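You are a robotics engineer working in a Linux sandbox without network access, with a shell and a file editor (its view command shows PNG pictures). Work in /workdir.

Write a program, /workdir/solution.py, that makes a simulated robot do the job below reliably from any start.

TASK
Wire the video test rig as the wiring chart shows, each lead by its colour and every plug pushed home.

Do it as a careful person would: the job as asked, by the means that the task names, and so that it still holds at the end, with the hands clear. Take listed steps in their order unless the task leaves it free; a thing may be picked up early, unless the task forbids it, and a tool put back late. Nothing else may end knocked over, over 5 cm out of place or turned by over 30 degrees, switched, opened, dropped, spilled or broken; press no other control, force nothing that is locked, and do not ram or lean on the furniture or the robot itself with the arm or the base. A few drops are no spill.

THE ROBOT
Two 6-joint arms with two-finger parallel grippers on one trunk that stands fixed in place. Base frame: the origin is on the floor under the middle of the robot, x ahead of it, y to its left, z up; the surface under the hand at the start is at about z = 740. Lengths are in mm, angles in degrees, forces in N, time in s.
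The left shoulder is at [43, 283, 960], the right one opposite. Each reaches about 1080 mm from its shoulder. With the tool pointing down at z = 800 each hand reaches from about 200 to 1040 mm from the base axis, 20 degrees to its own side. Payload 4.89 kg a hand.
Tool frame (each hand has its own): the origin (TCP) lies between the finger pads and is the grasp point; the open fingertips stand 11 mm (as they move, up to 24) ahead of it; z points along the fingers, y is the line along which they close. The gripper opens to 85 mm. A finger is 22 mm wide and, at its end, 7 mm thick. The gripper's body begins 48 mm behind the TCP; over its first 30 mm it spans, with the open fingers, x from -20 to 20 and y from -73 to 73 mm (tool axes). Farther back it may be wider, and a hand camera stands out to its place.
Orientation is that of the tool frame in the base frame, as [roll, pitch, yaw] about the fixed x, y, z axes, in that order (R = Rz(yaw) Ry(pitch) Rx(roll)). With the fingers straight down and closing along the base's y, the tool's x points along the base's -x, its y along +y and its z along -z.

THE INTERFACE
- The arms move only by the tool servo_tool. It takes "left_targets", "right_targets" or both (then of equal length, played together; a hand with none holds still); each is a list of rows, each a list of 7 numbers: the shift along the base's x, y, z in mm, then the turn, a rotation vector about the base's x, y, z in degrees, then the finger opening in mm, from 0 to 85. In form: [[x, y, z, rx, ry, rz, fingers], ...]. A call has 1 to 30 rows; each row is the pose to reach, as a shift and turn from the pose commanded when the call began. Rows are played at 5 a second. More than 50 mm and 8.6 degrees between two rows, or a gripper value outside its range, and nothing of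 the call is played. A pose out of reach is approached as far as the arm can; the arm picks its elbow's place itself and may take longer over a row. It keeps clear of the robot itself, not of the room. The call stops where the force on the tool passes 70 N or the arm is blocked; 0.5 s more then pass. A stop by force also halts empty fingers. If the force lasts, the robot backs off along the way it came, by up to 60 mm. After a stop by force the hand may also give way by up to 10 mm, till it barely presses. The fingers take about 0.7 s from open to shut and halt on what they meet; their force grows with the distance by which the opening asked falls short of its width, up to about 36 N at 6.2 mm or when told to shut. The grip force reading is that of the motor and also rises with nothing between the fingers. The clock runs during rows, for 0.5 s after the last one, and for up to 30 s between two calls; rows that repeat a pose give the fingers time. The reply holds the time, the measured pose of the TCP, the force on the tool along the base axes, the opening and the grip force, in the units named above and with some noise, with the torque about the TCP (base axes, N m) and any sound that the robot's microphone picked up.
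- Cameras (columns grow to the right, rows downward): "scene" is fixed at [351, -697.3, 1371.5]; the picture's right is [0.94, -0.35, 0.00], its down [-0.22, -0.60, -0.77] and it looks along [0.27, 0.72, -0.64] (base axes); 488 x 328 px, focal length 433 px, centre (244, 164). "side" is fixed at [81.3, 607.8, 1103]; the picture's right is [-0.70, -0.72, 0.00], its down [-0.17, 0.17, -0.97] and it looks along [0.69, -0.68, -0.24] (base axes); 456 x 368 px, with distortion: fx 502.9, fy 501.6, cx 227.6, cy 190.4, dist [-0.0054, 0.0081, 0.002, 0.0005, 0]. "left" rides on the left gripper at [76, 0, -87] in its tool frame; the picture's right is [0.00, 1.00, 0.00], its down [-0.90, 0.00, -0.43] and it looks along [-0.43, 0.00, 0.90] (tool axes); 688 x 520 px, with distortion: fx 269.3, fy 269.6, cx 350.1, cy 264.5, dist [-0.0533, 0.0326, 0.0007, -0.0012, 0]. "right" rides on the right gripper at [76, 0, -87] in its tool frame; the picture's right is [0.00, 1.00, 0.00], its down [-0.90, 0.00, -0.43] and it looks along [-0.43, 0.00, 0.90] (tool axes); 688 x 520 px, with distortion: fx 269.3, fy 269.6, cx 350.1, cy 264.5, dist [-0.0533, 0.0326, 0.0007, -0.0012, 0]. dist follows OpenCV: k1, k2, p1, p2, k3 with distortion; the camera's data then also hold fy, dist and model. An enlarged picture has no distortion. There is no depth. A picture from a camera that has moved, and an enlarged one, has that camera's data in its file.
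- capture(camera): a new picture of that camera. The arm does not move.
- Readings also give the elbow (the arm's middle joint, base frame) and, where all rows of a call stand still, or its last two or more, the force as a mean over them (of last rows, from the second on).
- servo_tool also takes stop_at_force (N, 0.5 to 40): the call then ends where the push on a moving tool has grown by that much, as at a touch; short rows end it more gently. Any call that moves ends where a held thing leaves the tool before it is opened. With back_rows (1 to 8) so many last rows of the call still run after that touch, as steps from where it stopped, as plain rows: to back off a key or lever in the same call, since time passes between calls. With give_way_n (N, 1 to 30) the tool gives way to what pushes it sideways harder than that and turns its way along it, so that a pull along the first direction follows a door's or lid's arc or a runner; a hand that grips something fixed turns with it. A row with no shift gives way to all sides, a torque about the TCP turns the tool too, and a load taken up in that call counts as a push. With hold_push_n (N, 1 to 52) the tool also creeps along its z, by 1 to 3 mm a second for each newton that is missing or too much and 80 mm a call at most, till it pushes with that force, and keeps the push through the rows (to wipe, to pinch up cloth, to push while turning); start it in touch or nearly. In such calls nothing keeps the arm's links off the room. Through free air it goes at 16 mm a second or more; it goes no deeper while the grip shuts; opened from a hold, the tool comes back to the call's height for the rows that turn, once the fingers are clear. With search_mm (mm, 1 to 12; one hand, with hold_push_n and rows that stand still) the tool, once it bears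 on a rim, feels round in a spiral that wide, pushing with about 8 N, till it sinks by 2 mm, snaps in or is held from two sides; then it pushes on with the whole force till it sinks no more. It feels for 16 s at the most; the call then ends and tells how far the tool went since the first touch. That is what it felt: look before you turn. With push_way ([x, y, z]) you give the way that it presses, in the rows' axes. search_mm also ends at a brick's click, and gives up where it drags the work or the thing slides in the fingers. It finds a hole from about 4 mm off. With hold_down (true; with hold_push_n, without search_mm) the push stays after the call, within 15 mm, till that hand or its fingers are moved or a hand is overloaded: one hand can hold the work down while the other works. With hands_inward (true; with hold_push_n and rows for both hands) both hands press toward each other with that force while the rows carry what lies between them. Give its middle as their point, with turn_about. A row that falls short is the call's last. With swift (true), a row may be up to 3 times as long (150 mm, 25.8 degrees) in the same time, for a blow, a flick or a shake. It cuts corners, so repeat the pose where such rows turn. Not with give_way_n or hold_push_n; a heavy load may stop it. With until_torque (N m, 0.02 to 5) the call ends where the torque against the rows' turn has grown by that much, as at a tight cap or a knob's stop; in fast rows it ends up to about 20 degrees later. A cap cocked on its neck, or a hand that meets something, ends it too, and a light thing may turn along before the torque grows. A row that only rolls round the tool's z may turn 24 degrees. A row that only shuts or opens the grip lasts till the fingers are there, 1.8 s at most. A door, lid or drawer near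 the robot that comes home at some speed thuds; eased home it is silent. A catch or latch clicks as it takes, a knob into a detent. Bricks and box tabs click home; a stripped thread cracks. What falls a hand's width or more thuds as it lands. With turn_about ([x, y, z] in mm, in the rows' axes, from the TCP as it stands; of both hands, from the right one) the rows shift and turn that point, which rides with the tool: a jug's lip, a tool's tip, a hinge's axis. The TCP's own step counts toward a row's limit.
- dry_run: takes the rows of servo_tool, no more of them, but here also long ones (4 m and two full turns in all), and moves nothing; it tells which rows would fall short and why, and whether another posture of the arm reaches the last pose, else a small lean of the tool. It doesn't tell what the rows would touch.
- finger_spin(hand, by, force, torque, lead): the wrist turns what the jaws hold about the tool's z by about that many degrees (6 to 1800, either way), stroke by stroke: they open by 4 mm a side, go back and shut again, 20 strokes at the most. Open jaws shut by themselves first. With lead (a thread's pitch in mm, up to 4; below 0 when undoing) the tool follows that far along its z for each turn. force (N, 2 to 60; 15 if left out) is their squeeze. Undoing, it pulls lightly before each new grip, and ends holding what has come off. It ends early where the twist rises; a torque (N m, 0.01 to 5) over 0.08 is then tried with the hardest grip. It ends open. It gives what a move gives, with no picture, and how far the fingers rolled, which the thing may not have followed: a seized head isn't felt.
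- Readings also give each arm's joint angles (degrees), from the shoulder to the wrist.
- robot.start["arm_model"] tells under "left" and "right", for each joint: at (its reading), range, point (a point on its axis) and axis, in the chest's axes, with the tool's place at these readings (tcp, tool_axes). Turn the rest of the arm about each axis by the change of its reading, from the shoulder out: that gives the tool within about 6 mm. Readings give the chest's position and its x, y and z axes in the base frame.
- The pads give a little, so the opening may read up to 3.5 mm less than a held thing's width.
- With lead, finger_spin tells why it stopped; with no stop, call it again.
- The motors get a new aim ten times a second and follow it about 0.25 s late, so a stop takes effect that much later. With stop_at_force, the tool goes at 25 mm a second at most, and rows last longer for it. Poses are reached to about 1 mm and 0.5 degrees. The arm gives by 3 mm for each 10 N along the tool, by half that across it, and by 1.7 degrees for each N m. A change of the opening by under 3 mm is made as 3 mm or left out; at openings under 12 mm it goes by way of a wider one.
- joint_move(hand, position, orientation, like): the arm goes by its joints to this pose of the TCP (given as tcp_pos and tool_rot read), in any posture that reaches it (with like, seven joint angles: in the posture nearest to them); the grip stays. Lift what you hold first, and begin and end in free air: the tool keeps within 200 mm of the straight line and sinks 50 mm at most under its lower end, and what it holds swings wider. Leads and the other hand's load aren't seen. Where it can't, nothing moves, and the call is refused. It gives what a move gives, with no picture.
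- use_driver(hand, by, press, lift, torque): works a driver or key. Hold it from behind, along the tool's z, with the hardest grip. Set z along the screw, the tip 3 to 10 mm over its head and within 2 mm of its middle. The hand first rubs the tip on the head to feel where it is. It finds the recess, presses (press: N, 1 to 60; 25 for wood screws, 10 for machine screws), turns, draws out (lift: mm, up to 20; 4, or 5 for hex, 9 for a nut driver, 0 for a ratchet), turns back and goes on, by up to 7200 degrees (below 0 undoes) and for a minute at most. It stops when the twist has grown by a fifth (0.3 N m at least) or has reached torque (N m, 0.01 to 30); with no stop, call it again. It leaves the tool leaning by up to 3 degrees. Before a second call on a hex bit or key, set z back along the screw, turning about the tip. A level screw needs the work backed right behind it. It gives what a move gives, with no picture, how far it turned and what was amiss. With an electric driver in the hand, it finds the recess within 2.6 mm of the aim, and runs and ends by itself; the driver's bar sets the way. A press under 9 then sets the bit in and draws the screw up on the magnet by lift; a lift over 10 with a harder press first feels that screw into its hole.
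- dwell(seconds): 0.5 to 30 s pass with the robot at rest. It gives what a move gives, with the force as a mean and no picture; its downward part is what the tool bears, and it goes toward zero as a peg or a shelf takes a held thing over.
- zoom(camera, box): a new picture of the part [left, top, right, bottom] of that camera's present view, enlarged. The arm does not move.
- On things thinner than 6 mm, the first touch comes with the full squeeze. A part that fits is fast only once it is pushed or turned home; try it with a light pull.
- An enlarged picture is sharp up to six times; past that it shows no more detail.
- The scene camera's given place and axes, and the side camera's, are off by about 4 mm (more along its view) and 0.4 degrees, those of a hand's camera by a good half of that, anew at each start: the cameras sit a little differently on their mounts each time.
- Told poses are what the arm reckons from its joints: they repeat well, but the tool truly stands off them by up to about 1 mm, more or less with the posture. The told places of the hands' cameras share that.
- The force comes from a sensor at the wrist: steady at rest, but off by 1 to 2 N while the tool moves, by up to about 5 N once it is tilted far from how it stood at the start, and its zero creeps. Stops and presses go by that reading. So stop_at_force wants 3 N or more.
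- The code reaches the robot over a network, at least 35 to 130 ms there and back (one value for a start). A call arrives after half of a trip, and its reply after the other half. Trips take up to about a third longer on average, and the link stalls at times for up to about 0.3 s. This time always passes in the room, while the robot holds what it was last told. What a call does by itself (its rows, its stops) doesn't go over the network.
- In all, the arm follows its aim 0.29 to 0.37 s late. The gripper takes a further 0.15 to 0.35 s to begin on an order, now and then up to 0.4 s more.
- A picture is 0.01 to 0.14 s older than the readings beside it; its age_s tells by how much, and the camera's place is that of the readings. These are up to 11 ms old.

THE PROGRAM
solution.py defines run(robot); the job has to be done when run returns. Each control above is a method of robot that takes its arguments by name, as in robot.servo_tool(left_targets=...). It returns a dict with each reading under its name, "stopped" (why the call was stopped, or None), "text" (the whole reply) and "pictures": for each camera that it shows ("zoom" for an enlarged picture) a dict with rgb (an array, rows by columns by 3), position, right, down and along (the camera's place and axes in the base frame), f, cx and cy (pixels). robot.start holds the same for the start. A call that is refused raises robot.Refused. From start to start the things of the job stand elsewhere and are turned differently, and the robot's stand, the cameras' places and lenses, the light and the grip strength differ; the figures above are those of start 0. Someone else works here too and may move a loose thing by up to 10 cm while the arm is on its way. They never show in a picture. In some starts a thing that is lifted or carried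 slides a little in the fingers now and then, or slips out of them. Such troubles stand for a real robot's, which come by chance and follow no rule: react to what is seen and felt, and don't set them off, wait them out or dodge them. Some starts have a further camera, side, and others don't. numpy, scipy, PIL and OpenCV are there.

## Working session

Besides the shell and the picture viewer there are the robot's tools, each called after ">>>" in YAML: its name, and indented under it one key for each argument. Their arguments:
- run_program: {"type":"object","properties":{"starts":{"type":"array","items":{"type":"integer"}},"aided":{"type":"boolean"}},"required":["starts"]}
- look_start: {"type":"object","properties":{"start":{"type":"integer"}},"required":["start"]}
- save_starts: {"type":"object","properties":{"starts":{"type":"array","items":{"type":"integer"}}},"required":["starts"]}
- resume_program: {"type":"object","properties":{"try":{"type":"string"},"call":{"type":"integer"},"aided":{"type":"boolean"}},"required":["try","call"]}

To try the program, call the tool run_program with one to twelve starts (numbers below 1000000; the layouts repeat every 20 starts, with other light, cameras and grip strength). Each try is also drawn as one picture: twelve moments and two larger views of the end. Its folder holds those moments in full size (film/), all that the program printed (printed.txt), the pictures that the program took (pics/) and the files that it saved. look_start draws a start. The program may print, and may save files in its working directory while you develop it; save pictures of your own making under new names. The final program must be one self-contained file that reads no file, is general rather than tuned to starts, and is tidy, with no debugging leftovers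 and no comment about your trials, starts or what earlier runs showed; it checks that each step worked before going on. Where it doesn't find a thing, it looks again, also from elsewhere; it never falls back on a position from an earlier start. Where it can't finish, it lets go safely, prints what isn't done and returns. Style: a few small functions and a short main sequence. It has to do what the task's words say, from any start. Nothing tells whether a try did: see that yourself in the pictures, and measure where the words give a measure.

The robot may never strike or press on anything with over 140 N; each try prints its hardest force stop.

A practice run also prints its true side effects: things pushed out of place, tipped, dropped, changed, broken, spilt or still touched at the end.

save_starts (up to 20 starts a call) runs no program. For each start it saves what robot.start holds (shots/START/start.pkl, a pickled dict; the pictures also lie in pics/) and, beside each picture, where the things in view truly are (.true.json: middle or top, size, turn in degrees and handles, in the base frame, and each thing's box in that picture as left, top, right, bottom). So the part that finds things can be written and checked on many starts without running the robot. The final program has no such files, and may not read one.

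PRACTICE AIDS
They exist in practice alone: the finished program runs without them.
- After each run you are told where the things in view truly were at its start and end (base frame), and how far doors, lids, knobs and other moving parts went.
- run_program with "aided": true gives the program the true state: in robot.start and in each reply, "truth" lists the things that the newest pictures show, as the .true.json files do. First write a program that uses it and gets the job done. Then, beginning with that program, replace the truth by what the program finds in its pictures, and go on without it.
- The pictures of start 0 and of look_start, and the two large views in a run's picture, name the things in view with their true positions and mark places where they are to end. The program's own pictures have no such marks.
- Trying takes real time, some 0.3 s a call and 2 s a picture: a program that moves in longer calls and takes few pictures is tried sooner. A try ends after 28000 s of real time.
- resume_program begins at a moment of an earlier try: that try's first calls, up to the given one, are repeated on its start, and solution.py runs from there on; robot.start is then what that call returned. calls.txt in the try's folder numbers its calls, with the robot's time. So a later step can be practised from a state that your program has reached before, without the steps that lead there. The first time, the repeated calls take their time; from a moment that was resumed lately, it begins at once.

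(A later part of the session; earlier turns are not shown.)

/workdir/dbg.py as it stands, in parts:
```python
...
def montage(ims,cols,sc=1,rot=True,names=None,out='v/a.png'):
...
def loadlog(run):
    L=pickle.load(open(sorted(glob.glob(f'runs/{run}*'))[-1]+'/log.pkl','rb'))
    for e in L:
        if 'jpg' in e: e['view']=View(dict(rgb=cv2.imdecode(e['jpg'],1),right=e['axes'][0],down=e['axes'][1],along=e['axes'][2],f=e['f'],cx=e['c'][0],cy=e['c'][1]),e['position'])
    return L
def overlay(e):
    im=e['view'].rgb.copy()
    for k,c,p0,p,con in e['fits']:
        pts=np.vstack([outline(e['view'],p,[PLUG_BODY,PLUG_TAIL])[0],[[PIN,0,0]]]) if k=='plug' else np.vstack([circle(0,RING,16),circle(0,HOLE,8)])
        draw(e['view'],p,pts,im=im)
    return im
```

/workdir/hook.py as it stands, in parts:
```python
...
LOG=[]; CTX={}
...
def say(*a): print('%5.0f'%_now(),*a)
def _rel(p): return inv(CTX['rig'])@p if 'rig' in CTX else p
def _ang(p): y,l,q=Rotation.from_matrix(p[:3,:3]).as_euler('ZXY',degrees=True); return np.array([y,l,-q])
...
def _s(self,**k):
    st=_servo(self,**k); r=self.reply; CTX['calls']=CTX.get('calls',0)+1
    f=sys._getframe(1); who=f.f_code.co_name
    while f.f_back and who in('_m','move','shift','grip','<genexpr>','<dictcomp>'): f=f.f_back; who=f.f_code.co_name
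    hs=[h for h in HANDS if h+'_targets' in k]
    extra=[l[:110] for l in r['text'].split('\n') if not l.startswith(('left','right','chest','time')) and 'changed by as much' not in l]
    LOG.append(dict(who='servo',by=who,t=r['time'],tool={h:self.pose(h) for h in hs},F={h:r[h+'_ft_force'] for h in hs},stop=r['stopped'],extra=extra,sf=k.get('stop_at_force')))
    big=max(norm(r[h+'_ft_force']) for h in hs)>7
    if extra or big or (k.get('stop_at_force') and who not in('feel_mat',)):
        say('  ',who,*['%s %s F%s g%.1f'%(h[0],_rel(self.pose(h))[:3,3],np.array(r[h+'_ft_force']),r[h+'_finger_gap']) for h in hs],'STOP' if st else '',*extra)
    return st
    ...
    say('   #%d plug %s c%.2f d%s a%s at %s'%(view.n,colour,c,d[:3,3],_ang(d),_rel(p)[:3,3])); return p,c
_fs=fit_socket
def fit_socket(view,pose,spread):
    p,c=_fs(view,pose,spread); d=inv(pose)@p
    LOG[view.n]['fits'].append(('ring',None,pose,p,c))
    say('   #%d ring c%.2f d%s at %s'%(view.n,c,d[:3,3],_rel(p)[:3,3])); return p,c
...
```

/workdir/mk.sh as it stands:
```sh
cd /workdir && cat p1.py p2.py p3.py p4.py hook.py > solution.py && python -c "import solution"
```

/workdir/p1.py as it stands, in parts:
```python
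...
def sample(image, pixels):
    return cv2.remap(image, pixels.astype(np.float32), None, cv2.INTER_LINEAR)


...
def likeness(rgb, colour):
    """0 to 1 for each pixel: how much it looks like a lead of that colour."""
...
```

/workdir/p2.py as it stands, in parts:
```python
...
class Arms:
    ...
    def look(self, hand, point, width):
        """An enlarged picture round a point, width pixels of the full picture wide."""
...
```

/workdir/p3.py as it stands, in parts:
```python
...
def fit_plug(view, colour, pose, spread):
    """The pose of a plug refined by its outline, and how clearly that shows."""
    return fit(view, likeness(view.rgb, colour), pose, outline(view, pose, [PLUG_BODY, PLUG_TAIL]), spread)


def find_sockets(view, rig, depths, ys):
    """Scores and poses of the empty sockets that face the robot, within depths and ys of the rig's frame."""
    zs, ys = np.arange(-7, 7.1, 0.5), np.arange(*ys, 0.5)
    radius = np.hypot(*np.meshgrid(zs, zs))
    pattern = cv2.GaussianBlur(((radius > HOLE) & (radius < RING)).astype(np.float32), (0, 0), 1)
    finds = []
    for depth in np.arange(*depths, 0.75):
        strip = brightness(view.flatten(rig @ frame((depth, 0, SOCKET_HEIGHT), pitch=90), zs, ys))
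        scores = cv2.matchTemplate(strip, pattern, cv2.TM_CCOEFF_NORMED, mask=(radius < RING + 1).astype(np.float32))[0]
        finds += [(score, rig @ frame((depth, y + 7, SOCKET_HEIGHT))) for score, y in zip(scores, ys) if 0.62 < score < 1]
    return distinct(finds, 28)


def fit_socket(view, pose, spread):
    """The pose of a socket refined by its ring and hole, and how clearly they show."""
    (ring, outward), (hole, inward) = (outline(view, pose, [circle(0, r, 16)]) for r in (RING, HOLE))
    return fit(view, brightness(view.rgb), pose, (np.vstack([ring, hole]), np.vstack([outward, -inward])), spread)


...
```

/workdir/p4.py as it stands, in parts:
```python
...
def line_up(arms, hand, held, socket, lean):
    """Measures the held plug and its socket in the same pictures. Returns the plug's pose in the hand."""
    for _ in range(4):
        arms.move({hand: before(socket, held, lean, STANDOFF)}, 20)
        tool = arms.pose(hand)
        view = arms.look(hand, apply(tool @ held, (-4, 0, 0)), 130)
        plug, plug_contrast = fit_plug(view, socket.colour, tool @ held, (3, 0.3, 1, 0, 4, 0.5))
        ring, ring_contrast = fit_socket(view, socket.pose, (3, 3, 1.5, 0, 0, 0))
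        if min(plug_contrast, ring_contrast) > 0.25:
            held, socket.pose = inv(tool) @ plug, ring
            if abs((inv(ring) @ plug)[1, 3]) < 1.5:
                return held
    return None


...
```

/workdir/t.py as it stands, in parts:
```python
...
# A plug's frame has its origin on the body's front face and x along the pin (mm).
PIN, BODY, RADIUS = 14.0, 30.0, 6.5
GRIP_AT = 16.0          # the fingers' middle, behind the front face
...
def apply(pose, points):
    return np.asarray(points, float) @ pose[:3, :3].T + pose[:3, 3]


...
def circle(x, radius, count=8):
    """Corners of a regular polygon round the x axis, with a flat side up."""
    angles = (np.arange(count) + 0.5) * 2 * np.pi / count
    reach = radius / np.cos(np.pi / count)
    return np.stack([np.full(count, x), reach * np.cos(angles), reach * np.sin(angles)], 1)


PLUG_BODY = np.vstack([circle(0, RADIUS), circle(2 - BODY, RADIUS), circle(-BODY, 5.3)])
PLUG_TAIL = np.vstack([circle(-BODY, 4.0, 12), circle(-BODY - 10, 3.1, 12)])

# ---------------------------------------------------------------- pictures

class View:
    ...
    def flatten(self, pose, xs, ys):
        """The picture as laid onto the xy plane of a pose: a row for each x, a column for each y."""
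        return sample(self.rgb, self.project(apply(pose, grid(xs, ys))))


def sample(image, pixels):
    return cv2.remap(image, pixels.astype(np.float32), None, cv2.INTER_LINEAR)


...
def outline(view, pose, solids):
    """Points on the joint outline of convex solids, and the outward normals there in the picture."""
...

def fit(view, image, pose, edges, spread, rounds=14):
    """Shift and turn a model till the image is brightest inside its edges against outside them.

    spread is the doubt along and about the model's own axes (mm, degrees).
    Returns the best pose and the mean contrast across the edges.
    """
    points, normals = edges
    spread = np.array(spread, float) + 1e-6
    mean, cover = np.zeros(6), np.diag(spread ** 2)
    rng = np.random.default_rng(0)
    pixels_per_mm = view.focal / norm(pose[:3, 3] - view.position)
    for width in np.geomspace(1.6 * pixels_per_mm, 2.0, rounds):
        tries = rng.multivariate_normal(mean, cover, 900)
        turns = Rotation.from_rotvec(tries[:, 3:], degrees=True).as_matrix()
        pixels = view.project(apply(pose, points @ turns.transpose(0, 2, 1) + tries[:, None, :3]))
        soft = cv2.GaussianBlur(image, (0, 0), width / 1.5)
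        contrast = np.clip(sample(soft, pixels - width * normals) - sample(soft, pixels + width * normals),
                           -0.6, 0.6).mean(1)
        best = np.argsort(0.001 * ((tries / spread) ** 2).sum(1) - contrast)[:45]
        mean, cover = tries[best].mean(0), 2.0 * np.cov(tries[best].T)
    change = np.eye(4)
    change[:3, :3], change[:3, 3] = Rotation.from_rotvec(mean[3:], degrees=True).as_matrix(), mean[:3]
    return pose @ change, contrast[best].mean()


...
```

View /workdir/v/a.png

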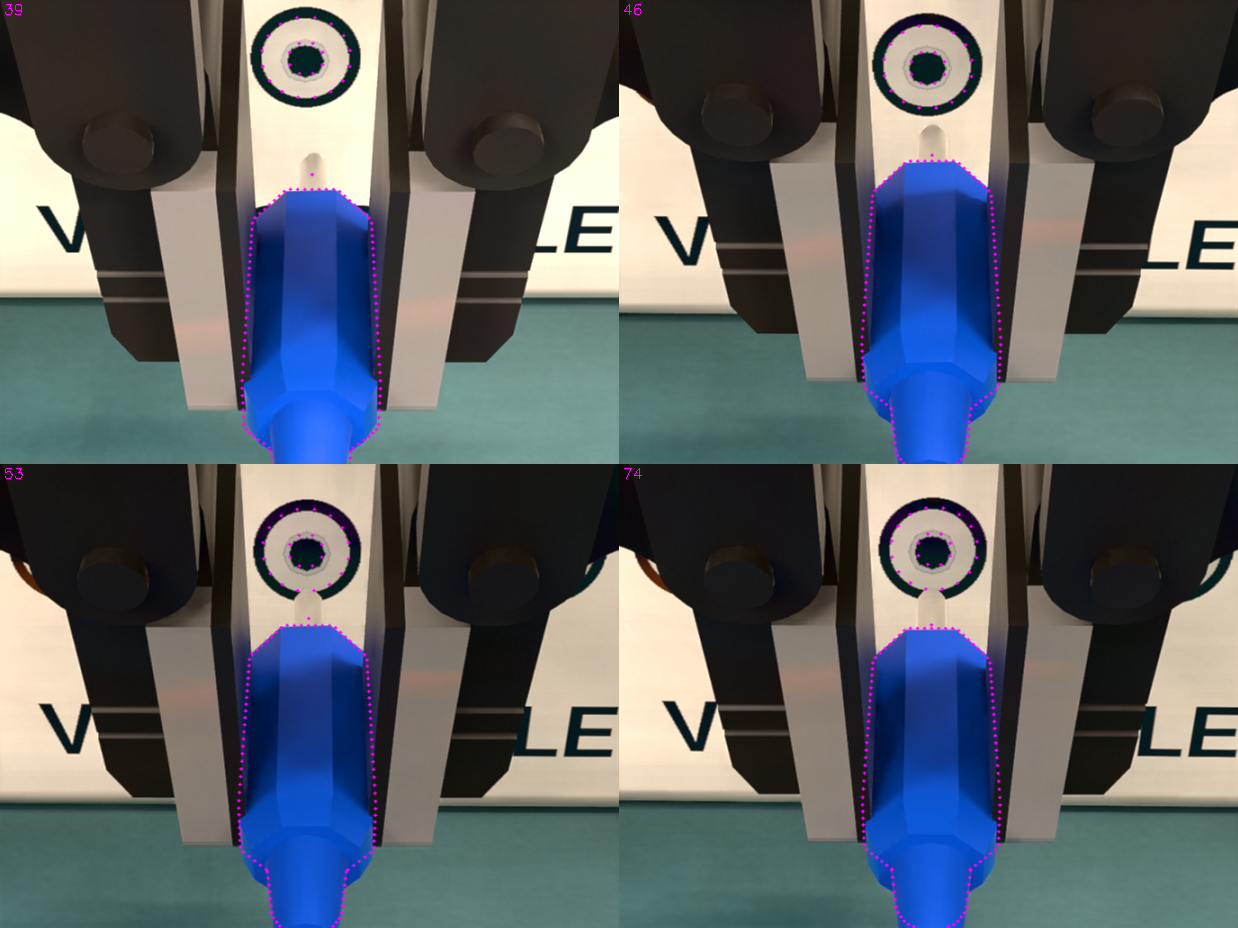

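```bash
cd /workdir && cat p1.py p3.py dbg.py > t.py && cat >> t.py <<'E'
L=loadlog('012'); ims=[]
for i in (19,26):
    e=L[i]; p=e['fits'][0][3]; xs=np.arange(-46,18,0.06); ys=np.arange(-10,10,0.06)
    f=e['view'].flatten(p,xs,ys)
    f=np.ascontiguousarray((np.clip(f/255.*1.3,0,1)**0.8*255).astype(np.uint8).transpose(1,0,2))
    for x in range(-45,18,5): u=int((x+46)/0.06); f[:14,u]=255; cv2.putText(f,str(x),(u-10,28),0,0.4,(255,255,255),1)
    for y in range(-8,9,2): v=int((y+10)/0.06); f[v,:14]=255
    ims.append(f)
montage(ims,1,rot=False)
E
python t.py
```

```text
(no output)
```

View /workdir/v/a.png

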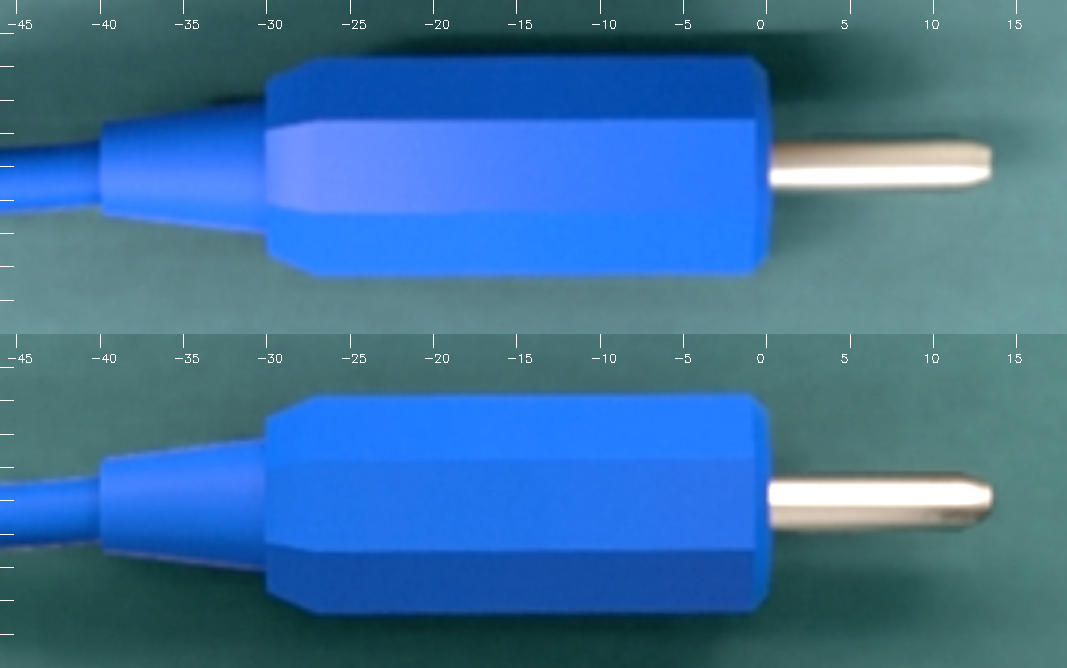

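```bash
cd /workdir && python - <<'E'
s=open('p1.py').read()
s=s.replace('PIN, BODY, RADIUS = 14.0, 30.0, 6.5','PIN, BODY, RADIUS = 13.5, 30.0, 6.5')
a=s.index('PLUG_BODY ='); b=s.index('# ---------------------------------------------------------------- pictures')
s=s[:a]+'''PLUG_BODY = np.vstack([circle(0, 5.5), circle(-1, RADIUS), circle(3 - BODY, RADIUS), circle(-BODY, 5.2)])
PLUG_TAIL = np.vstack([circle(-BODY, 3.9, 16), circle(-BODY - 10, 2.8, 16)])
PLUG_PIN = np.vstack([circle(0, 1.65, 16), circle(PIN - 1.7, 1.65, 16), circle(PIN, 0.9, 16)])


'''+s[b:]
s=s.replace('''        contrast = np.clip(sample(soft, pixels - width * normals) - sample(soft, pixels + width * normals),
                           -0.6, 0.6).mean(1)
''','''        step = sample(soft, pixels - width * normals) - sample(soft, pixels + width * normals)
        contrast = (np.clip(step, -0.6, 0.6) if image.ndim == 2 else np.sqrt(norm(step, axis=2))).mean(1)
''')
s=s.replace('def fit(view, image, pose, edges, spread, rounds=14):','def fit(view, image, pose, edges, spread, blur=1.6):')
s=s.replace('np.geomspace(1.6 * pixels_per_mm, 2.0, rounds)','np.geomspace(blur * pixels_per_mm, 1.6, 14)')
open('p1.py','w').write(s)
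s=open('p3.py').read()
s=s.replace('''def find_sockets''','''def fit_held(view, colour, pose):
    """The same for a plug between the pads, which may have slid or tipped: by its colour, then by all its edges."""
    pose, contrast = fit_plug(view, colour, pose, (3, 0.2, 1, 0, 3, 0))
    solids = [PLUG_BODY, PLUG_TAIL, PLUG_PIN], [PLUG_BODY[PLUG_BODY[:, 2] > RADIUS - 0.1]], [PLUG_BODY[-8:]]
    edges = [np.vstack(parts) for parts in zip(*(outline(view, pose, group) for group in solids))]
    return fit(view, view.rgb / np.float32(255), pose, edges, (1.5, 0.2, 1.5, 0, 3, 0.5), 0.7)[0], contrast


def find_sockets''')
open('p3.py','w').write(s)
s=open('dbg.py').read()
s=s.replace("np.vstack([outline(e['view'],p,[PLUG_BODY,PLUG_TAIL])[0],[[PIN,0,0]]])","np.vstack([outline(e['view'],p,g)[0] for g in ([PLUG_BODY,PLUG_TAIL,PLUG_PIN],[PLUG_BODY[PLUG_BODY[:,2]>6.4]],[PLUG_BODY[-8:]])])")
s+='''
def ang(p): y,l,q=Rotation.from_matrix(p[:3,:3]).as_euler('ZXY',degrees=True); return np.array([y,l,-q])
'''
open('dbg.py','w').write(s)
E
cat p1.py p3.py dbg.py > t.py && cat >> t.py <<'E'
L=loadlog('012'); ims=[]
held0=inv(L[39]['tool'])@L[39]['fits'][0][2]
for i in (39,46,53,60,67,74):
    e=L[i]; p0=e['tool']@held0
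    t=time.time(); p1,c=fit_plug(e['view'],'blue',p0,(3, 0.2, 1, 0, 3, 0)); p,c=fit_held(e['view'],'blue',p0)
    print(i,'%.2f'%c,(inv(p0)@p1)[:3,3],ang(inv(p0)@p1),'|',(inv(p0)@p)[:3,3],ang(inv(p0)@p),'tip',apply(inv(p0)@p,(PIN,0,0)),'%.1fs'%(time.time()-t))
    e['fits']=[('plug',0,0,p,0)]; ims.append(overlay(e)[:,200:490])
montage(ims,6,sc=0.9)
E
python t.py
```

```text
39 0.27 [-3.08  0.12 -0.87] [-0.   -0.   -4.05] | [-0.95  0.1  -2.12] [-0.21 -0.01 -0.51] tip [12.55  0.05 -2.24] 0.5s
46 0.27 [-2.28 -0.01 -1.6 ] [ 0.   -0.   -5.64] | [ 0.02 -0.03 -3.47] [-0.32 -0.04 -7.62] tip [13.4  -0.11 -5.26] 0.5s
53 0.22 [-2.96 -0.1  -1.21] [ 0.   -0.   -7.37] | [-5.59 -0.15  0.36] [ -1.15  -0.19 -11.16] tip [ 7.65 -0.42 -2.26] 0.5s
60 0.23 [-3.36 -0.05 -1.16] [-0.   -0.   -8.59] | [-6.23 -0.05  0.63] [ -1.    -0.18 -11.61] tip [ 6.99 -0.29 -2.09] 0.5s
67 0.19 [-3.54 -0.09 -1.58] [-0.  -0.  -9.9] | [-7.01 -0.03  0.58] [  0.51   0.1  -12.96] tip [ 6.15  0.09 -2.45] 0.5s
74 0.21 [-5.   -0.19 -0.57] [ 0.    0.   -9.93] | [-11.06  -0.27   3.42] [ -0.35  -0.08 -14.65] tip [ 2.   -0.36  0.  ] 0.5s
```

View /workdir/v/a.png

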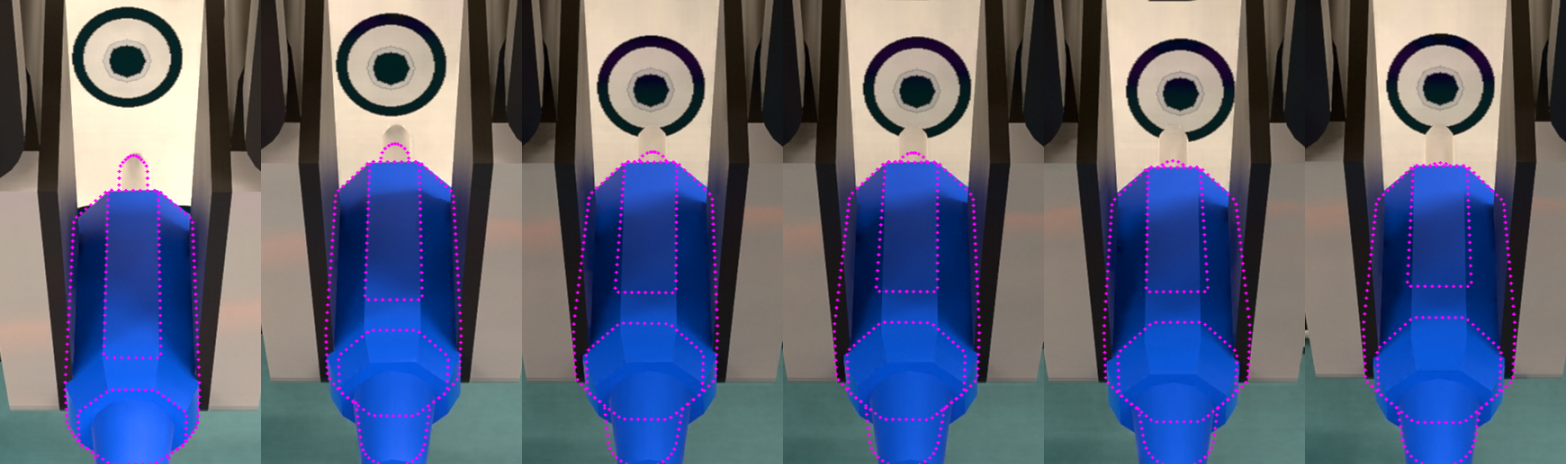

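```bash
cd /workdir && python - <<'E'
s=open('p1.py').read()
s=s.replace('None, cv2.INTER_LINEAR)','None, cv2.INTER_LINEAR, borderMode=cv2.BORDER_REPLICATE)')
open('p1.py','w').write(s)
s=open('p3.py').read()
a=s.index('def fit_held'); b=s.index('def find_sockets')
s=s[:a]+'''def fit_held(view, colour, pose):
    """The same for a plug between the pads, which may have slid or tipped: by its colour, then by its edges."""
    def edges(*groups):
        points, normals = (np.vstack(parts) for parts in zip(*(outline(view, pose, solids) for solids in groups)))
        free = (abs(points[:, 1]) < RADIUS - 0.1) | (points[:, 0] < 4 - BODY)     # the pads mirror the rest
        return points[free], normals[free]

    pose, contrast = fit(view, likeness(view.rgb, colour), pose, edges([PLUG_BODY, PLUG_TAIL]), (4, 0.2, 0.5, 0, 3, 0))
    top, back = PLUG_BODY[PLUG_BODY[:, 2] > RADIUS - 0.1], PLUG_BODY[-8:]
    return fit(view, view.rgb / np.float32(255), pose, edges([PLUG_BODY, PLUG_TAIL, PLUG_PIN], [top], [back]),
               (1.5, 0.2, 1.0, 0, 2, 0.5), 0.6)[0], contrast


'''+s[b:]
open('p3.py','w').write(s)
s=open('p4.py').read()
s=s.replace('''        view = arms.look(hand, apply(tool @ held, (-4, 0, 0)), 130)
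        plug, plug_contrast = fit_plug(view, socket.colour, tool @ held, (3, 0.3, 1, 0, 4, 0.5))
        ring, ring_contrast = fit_socket(view, socket.pose, (3, 3, 1.5, 0, 0, 0))
''','''        plug, plug_contrast = fit_held(arms.look(hand, apply(tool @ held, (-17, 0, 0)), 160), socket.colour, tool @ held)
        ring, ring_contrast = fit_socket(arms.look(hand, socket.pose[:3, 3], 116), socket.pose, (2, 3, 1.5, 0, 0, 0))
''')
open('p4.py','w').write(s)
s=open('hook.py').read()
s=s.replace('_fs=fit_socket','''_fh=fit_held
def fit_held(view,colour,pose):
    p,c=_fh(view,colour,pose); d=inv(pose)@p
    LOG[view.n]['fits'].append(('plug',colour,pose,p,c)); CTX['held']=inv(LOG[view.n]['tool'])@p
    say('   #%d held %s c%.2f d%s a%s'%(view.n,colour,c,d[:3,3],_ang(d))); return p,c
_fs=fit_socket''')
s=s.replace("p,c=_fs(view,pose,spread); d=inv(pose)@p","p,c=_fs(view,pose,spread); d=inv(pose)@p; CTX['ring']=p")
s=s.replace("""        say('  ',who,*['%s %s F%s g%.1f'%(h[0],_rel(self.pose(h))[:3,3],""","""        say('  ',who,*['%s %s F%s g%.1f'%(h[0],_rel(self.pose(h))[:3,3] if who!='insert' else 'tip %s'%apply(inv(CTX['ring'])@self.pose(h)@CTX['held'],(PIN,0,0)),""")
open('hook.py','w').write(s)
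E
sh mk.sh
```

```text
(no output)
```

>>> run_program:
  starts: [16]

```text
start 16: the program ran to its end; ended at 512 s after 295 calls; force stops 0; side effects: none; picture: runs/013_start16/film.png
truly, at the start (base frame, mm): video lead middle [692.0, 98.0, 753.0]; jack plug middle [692.0, 330.0, 756.0], turned -59.0 degrees; jack plug middle [692.0, -134.0, 756.0], turned -20.0 degrees; audio lead middle [661.0, -48.0, 753.0]; jack plug middle [661.0, 184.0, 756.0], turned -62.0 degrees; jack plug middle [661.0, -280.0, 756.0], turned -53.0 degrees; video lead middle [630.0, 86.0, 753.0]; jack plug middle [630.0, 318.0, 756.0], turned -62.0 degrees; jack plug middle [630.0, -146.0, 756.0], turned -53.0 degrees; video lead middle [599.0, -34.0, 753.0]; jack plug middle [599.0, 198.0, 756.0], turned -63.0 degrees; jack plug middle [599.0, -266.0, 756.0], turned -32.0 degrees; audio lead middle [568.0, 104.0, 753.0]; jack plug middle [568.0, 336.0, 756.0], turned -40.0 degrees; jack plug middle [568.0, -128.0, 756.0], turned -24.0 degrees; video lead middle [537.0, -46.0, 753.0]
truly, at the end (base frame, mm): video lead middle [608.0, -29.0, 774.0]; jack plug middle [693.0, 16.0, 801.0], turned -168.0 degrees; jack plug middle [720.0, -75.0, 792.0], turned 97.0 degrees; audio lead middle [652.0, -62.0, 754.0]; jack plug middle [546.0, 108.0, 756.0], turned 68.0 degrees; jack plug middle [653.0, -284.0, 756.0], turned -173.0 degrees; video lead middle [608.0, -173.0, 778.0]; jack plug middle [720.0, -151.0, 792.0], turned -93.0 degrees; jack plug middle [720.0, -260.0, 791.0], turned -117.0 degrees; video lead middle [573.0, -75.0, 775.0]; jack plug middle [631.0, 32.0, 804.0], turned -150.0 degrees; jack plug middle [720.0, -107.0, 792.0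], turned 150.0 degrees; audio lead middle [520.0, -40.0, 791.0]; jack plug middle [483.0, 116.0, 792.0], turned 152.0 degrees; jack plug middle [569.0, 46.0, 807.0], turned 7.0 degrees; video lead middle [621.0, -42.0, 778.0]
17    plan [-20.9   0. ] [ 0. 14.] clear 31.8 cords 7.9 | [-20.9   0. ] [ 0. 14.] clear 31.8 cords 7.9 |
  426    set_down l [-101.6  274.    25.8] F[0.7 0.2 1.2] g22.0 STOP
  428 pick purple right
  428    #233 plug purple c0.57 d[-1.1 -0.4  0. ] a[-0.3  0.  -0. ] at [-102.9 -195.9    6.5]
  428    plan [-25.3  -0. ] [ 0. 25.] clear 10.8 cords 1.0 | [-20.9  -0. ] [ 0. 14.] clear 13.3 cords -0.0 |
  436    set_down r [-102.2 -171.1   26.5] F[ 0.4 -0.3 -0.6] g22.0 STOP
  439    set_down r [-102.5 -175.1   26. ] F[ 0.7  0.9 -0.6] g22.0 STOP
  445    wire l [-246.2  273.2  124.6] F[16.2 -5.  -6.9] g12.8 r [-251.2 -175.3  125.2] F[-0.1  0.5 -1.2] g12.8 
  448    wire l [-215.3  -80.5  247.9] F[-0.3  4.9 -5.7] g12.8 r [-211.6 -296.4  250.4] F[ 0.   2.5 -0.6] g12.8 
  448    MOVE SHORT in wire {'left': array([-4.8,  3.3, -1.6]), 'right': array([-0.7,  0.1,  0.6])}
  452 insert right purple 0
  454    #246 held purple c0.48 d[ 0.4 -0.1 -1.9] a[-0.1  0.   5.8]
  454    #247 ring c0.57 d[ 0.5 -0.3 -0.4] at [  -0.1 -296.8   39.6]
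  462    insert r tip [8.2 0.  0.7] F[-0.5  1.4  0.2] g12.8 STOP
  466    insert r tip [14.4  0.2  0.1] F[-21.2  -0.6   4.1] g12.8  heard: snap
  473 insert left purple -8
  475    #258 held purple c0.45 d[ 0.4 -0.3 -2.2] a[-0.2  0.   1.7]
  475    #259 ring c0.52 d[-0.4 -2.6 -0.9] at [  -0.5 -187.6   39.1]
  477    #261 held purple c0.52 d[ 0.3  0.1 -0.3] a[0.1 0.  0.2]
  477    #262 ring c0.59 d[-0.1 -0.3 -0.1] at [  -0.6 -187.9   39. ]
  485    insert l tip [ 8.6 -0.  -0.7] F[-6.6  0.1 -0.9] g12.8 
  488    insert l tip [15.1 -0.2  0.1] F[-27.    3.7   5. ] g12.8  heard: snap
  493   -> wire None
  493 wire orange
  502 pick orange left
  502    #277 plug orange c0.08 d[ 0.3  4.7 -0. ] a[15.9 -0.  -0. ] at [-193.4  178.8    6.5]
  502   -> pick None
  502 pick orange right
  502    #278 plug orange c0.56 d[-1.1 -1.5 -0. ] a[-2.6  0.  -0. ] at [ -77.6 -333.9    6.5]
  502    plan [-30.3  -0. ] [ 0. 25.] clear 3.1 cords 4.3 | [-21.1  -1.4] [ 3. 14.] clear 5.3 cords 10.2 |
  510    set_down r [ -81.3 -299.6   37. ] F[-0.4  0.6  0.6] g22.0 STOP
  512   -> pick None
Traceback (most recent call last):
  File "solution.py", line 711, in run
    try: _run(robot)
         ~~~~^^^^^^^
  File "solution.py", line 635, in run
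    wire(arms, rig, sockets, colour)
    ~~~~^^^^^^^^^^^^^^^^^^^^^^^^^^^^
  File "solution.py", line 704, in g
    r=f(*a,**k)
  File "solution.py", line 602, in wire
    raise Failure("pick")
<run_path>.Failure: pick
  512 END
```

```bash
cd /workdir && cut -c1-150 runs/013_start16/printed.txt | grep -v -e '-> wire' -e 'set_down' | sed -n 4,140p
```

```text
   30 wire blue
   37 pick blue left
   37    #19 plug blue c0.56 d[-0.5 -0.5 -0. ] a[-0.1 -0.  -0. ] at [-40.5 306.5   6.5]
   37    plan [-16.    8.2] [-16.   0.] clear 4.7 cords 99.0 | [-21.1  25.4] [-3. 14.] clear 4.3 cords 99.0 |
   51 pick blue right
   51    #26 plug blue c0.57 d[-1.5 -0.2 -0. ] a[-0.3  0.  -0. ] at [ -41.2 -183.5    6.5]
   51    plan [-16.   -8.2] [16.  0.] clear 5.2 cords 1.5 | [-21.  -25.4] [ 3. 14.] clear 4.5 cords -3.0 |
   76 insert right blue 0
   78    #39 held blue c0.41 d[-1.   0.1 -2.2] a[-0.3 -0.  -0.6]
   78    #40 ring c0.58 d[ 0.3  0.4 -0.5] at [   0.5 -108.6   39.5]
   85    insert r tip [5.2 0.3 0.3] F[ 3.3  2.6 -0.8] g13.2 STOP
   89    insert r tip [13.6  0.2  0.1] F[-18.7   1.6   4. ] g13.2  heard: snap
   96 insert left blue 0
   98    #51 held blue c0.36 d[-1.6 -0.3 -2.2] a[ 0.1  0.  -1. ]
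   98    #52 ring c0.54 d[-0.3  0.4 -0.5] at [-0.3 54.9 39.5]
  106    insert l tip [ 7.8 -0.3  0.1] F[-0.2  0.5  1. ] g13.2 STOP
  109    insert l tip [13.7 -0.9 -0.2] F[-1.3  0.3  0.4] g13.2 STOP heard: snap
  113 wire green
  119 pick green left
  119    #64 plug green c0.57 d[-1.  -0.8 -0. ] a[-0.2 -0.   0. ] at [-226.2  301.5    6.5]
  119    plan [-20.9   0. ] [ 0. 14.] clear 99.0 cords 5.1 | [-20.9   0. ] [ 0. 14.] clear 99.0 cords 5.1 |
  129 pick green right
  129    #69 plug green c0.55 d[-0.9  0.1  0. ] a[-0.5 -0.  -0. ] at [-226.9 -188.6    6.5]
  129    plan [-20.9  -0. ] [ 0. 14.] clear 99.0 cords 5.1 | [-20.9  -0. ] [ 0. 14.] clear 99.0 cords 5.1 |
  150 insert left green 0
  152    #80 held green c0.42 d[ 0.8  0.  -2.5] a[ 0.1  0.  -0.1]
  152    #81 ring c0.51 d[ 0.3 -0.2 -0.8] at [ 0.5 86.3 39.2]
  160    insert l tip [7.5 0.1 0.2] F[-0.3  0.9  0.4] g12.8 STOP
  163    insert l tip [13.2 -0.2  0.3] F[-1.7  0.8  0.5] g12.8 STOP heard: snap
  170 insert right green 0
  172    #92 held green c0.40 d[ 1.5 -0.1 -2.6] a[-0.1 -0.   0.7]
  172    #93 ring c0.59 d[ 0.1  0.3 -0.1] at [  0.4 -76.7  39.9]
  180    insert r tip [ 9.2 -0.1 -0.6] F[-0.8  1.7  0. ] g12.8 STOP
  183    insert r tip [14.6  0.2 -1.3] F[-20.4   0.7   3.9] g12.8  heard: snap
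  187 wire yellow
  193 pick yellow left
  193    #105 plug yellow c0.56 d[-1.6  0.1  0. ] a[-0.  0. -0.] at [-195.5  162.9    6.5]
  193    plan [-20.9   0. ] [ 0. 14.] clear 99.0 cords 4.9 | [-20.9   0. ] [ 0. 14.] clear 99.0 cords 4.9 |
  203 pick yellow right
  203    #110 plug yellow c0.57 d[-1.3 -0.4  0. ] a[-0.1 -0.  -0. ] at [-195.9 -327.7    6.5]
  203    plan [-20.9   0. ] [ 0. 14.] clear 99.0 cords 99.0 | [-20.9   0. ] [ 0. 14.] clear 99.0 cords 99.0 |
  224 insert right yellow 0
  226    #121 held yellow c0.50 d[ 0.5 -0.1 -1.7] a[-0.1  0.   2.8]
  226    #122 ring c0.59 d[ 0.1  0.3 -0.2] at [  0.6 -44.7  39.8]
  234    insert r tip [ 7.9  0.4 -0.1] F[-0.7  0.7 -0.2] g12.8 STOP
  238    insert r tip [13.8  0.5 -0.2] F[-1.5  1.   0.3] g12.8 STOP heard: snap
  245 insert left yellow 0
  247    #133 held yellow c0.49 d[ 0.  -0.1 -2.4] a[ 0.1  0.  -0.4]
  247    #134 ring c0.55 d[ 0.2 -0.1 -0.5] at [ 0.2 22.4 39.5]
  255    insert l tip [ 8.1 -0.3  0.1] F[-0.9  1.5  1.6] g12.8 STOP
  258    insert l tip [13.5 -0.3 -0.1] F[-0.7  0.1  0.3] g12.8 STOP heard: snap
  262 wire red
  268 pick red left
  268    #146 plug red c0.57 d[-2.  -0.3 -0. ] a[-0.4  0.   0. ] at [-133.7  174.5    6.5]
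  268    plan [-20.9   0. ] [ 0. 14.] clear 41.9 cords 5.1 | [-20.9   0. ] [ 0. 14.] clear 41.9 cords 5.1 |
  278 pick red right
  278    #151 plug red c0.57 d[-1.1 -0.2  0. ] a[-0.4 -0.  -0. ] at [-134.2 -315.9    6.5]
  278    plan [-20.9   0. ] [ 0. 14.] clear 68.3 cords 99.0 | [-20.9   0. ] [ 0. 14.] clear 68.3 cords 99.0 |
  299 insert right red 0
  301    #162 held red c0.42 d[ 0.5 -0.  -1.8] a[-0.2  0.   3.8]
  301    #163 ring c0.53 d[-0.1  0.6  0.2] at [  -0.1 -140.4   40.2]
  309    insert r tip [ 8.6  0.2 -0.4] F[-1.1  2.1 -1. ] g12.8 STOP
  312    insert r tip [14.5 -0.  -0.9] F[-1.6  1.8  0.3] g12.8 STOP heard: snap
  319 insert left red 0
  321    #174 held red c0.48 d[ 0.9 -0.  -2.6] a[0.  0.  0.1]
  321    #175 ring c0.57 d[ 0.5 -0.4 -0.7] at [  0.8 118.1  39.3]
  328    insert l tip [8.1 0.1 0.1] F[-1.   0.   0.4] g12.8 STOP
  332    insert l tip [13.9  0.2 -0.2] F[-0.9  0.3  0.9] g12.8 STOP heard: snap
  336 wire white
  341 pick white left
  341    #187 plug white c0.57 d[-0.3 -0.2 -0. ] a[-0.6  0.  -0. ] at [-163.7  312.7    6.5]
  341    plan [-20.9   0. ] [ 0. 14.] clear 97.9 cords 99.0 | [-20.9   0. ] [ 0. 14.] clear 97.9 cords 99.0 |
  351 pick white right
  351    #192 plug white c0.56 d[-1.   0.7 -0. ] a[-0.3  0.   0. ] at [-164.8 -178.     6.5]
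  351    plan [-20.9  -0. ] [ 0. 14.] clear 68.8 cords 99.0 | [-20.9  -0. ] [ 0. 14.] clear 68.8 cords 99.0 |
  372 insert left white 0
  374    #203 held white c0.36 d[ 0.5  0.2 -2.4] a[ 0.2 -0.   1.2]
  374    #204 ring c0.46 d[-0.3  1.2  0.2] at [ -0.7 297.7  40.2]
  382    insert l tip [ 9.1  0.4 -0.7] F[-6.1  3.5  0.8] g12.8 
  386    insert l tip [15.8  0.2 -1. ] F[-25.1   2.6   5.8] g12.8  heard: snap
  393 insert right white 0
  395    #215 held white c0.46 d[ 0.5 -0.1 -2.2] a[-0.3  0.   0.3]
  395    #216 ring c0.51 d[0.3 0.1 0.3] at [  0.1 182.6  40.3]
  403    insert r tip [ 9.   0.3 -0.4] F[-5.3  0.1  0.7] g12.8 
  406    insert r tip [15.1  0.5 -0.5] F[-24.   -4.4   3.4] g12.8  heard: snap
  411 wire purple
  417 pick purple left
  417    #228 plug purple c0.56 d[-0.6 -0.4 -0. ] a[-0.7  0.  -0. ] at [-102.1  294.4    6.5]
  417    plan [-20.9   0. ] [ 0. 14.] clear 31.8 cords 7.9 | [-20.9   0. ] [ 0. 14.] clear 31.8 cords 7.9 |
  428 pick purple right
  428    #233 plug purple c0.57 d[-1.1 -0.4  0. ] a[-0.3  0.  -0. ] at [-102.9 -195.9    6.5]
  428    plan [-25.3  -0. ] [ 0. 25.] clear 10.8 cords 1.0 | [-20.9  -0. ] [ 0. 14.] clear 13.3 cords -0.0 |
  445    wire l [-246.2  273.2  124.6] F[16.2 -5.  -6.9] g12.8 r [-251.2 -175.3  125.2] F[-0.1  0.5 -1.2] g12.8 
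  448    wire l [-215.3  -80.5  247.9] F[-0.3  4.9 -5.7] g12.8 r [-211.6 -296.4  250.4] F[ 0.   2.5 -0.6] g12.8 
  448    MOVE SHORT in wire {'left': array([-4.8,  3.3, -1.6]), 'right': array([-0.7,  0.1,  0.6])}
  452 insert right purple 0
  454    #246 held purple c0.48 d[ 0.4 -0.1 -1.9] a[-0.1  0.   5.8]
  454    #247 ring c0.57 d[ 0.5 -0.3 -0.4] at [  -0.1 -296.8   39.6]
  462    insert r tip [8.2 0.  0.7] F[-0.5  1.4  0.2] g12.8 STOP
  466    insert r tip [14.4  0.2  0.1] F[-21.2  -0.6   4.1] g12.8  heard: snap
  473 insert left purple -8
  475    #258 held purple c0.45 d[ 0.4 -0.3 -2.2] a[-0.2  0.   1.7]
  475    #259 ring c0.52 d[-0.4 -2.6 -0.9] at [  -0.5 -187.6   39.1]
  477    #261 held purple c0.52 d[ 0.3  0.1 -0.3] a[0.1 0.  0.2]
  477    #262 ring c0.59 d[-0.1 -0.3 -0.1] at [  -0.6 -187.9   39. ]
  485    insert l tip [ 8.6 -0.  -0.7] F[-6.6  0.1 -0.9] g12.8 
  488    insert l tip [15.1 -0.2  0.1] F[-27.    3.7   5. ] g12.8  heard: snap
  493 wire orange
  502 pick orange left
  502    #277 plug orange c0.08 d[ 0.3  4.7 -0. ] a[15.9 -0.  -0. ] at [-193.4  178.8    6.5]
  502   -> pick None
  502 pick orange right
  502    #278 plug orange c0.56 d[-1.1 -1.5 -0. ] a[-2.6  0.  -0. ] at [ -77.6 -333.9    6.5]
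  502    plan [-30.3  -0. ] [ 0. 25.] clear 3.1 cords 4.3 | [-21.1  -1.4] [ 3. 14.] clear 5.3 cords 10.2 |
  512   -> pick None
Traceback (most recent call last):
  File "solution.py", line 711, in run
    try: _run(robot)
         ~~~~^^^^^^^
  File "solution.py", line 635, in run
    wire(arms, rig, sockets, colour)
    ~~~~^^^^^^^^^^^^^^^^^^^^^^^^^^^^
  File "solution.py", line 704, in g
    r=f(*a,**k)
  File "solution.py", line 602, in wire
    raise Failure("pick")
<run_path>.Failure: pick
  512 END
```

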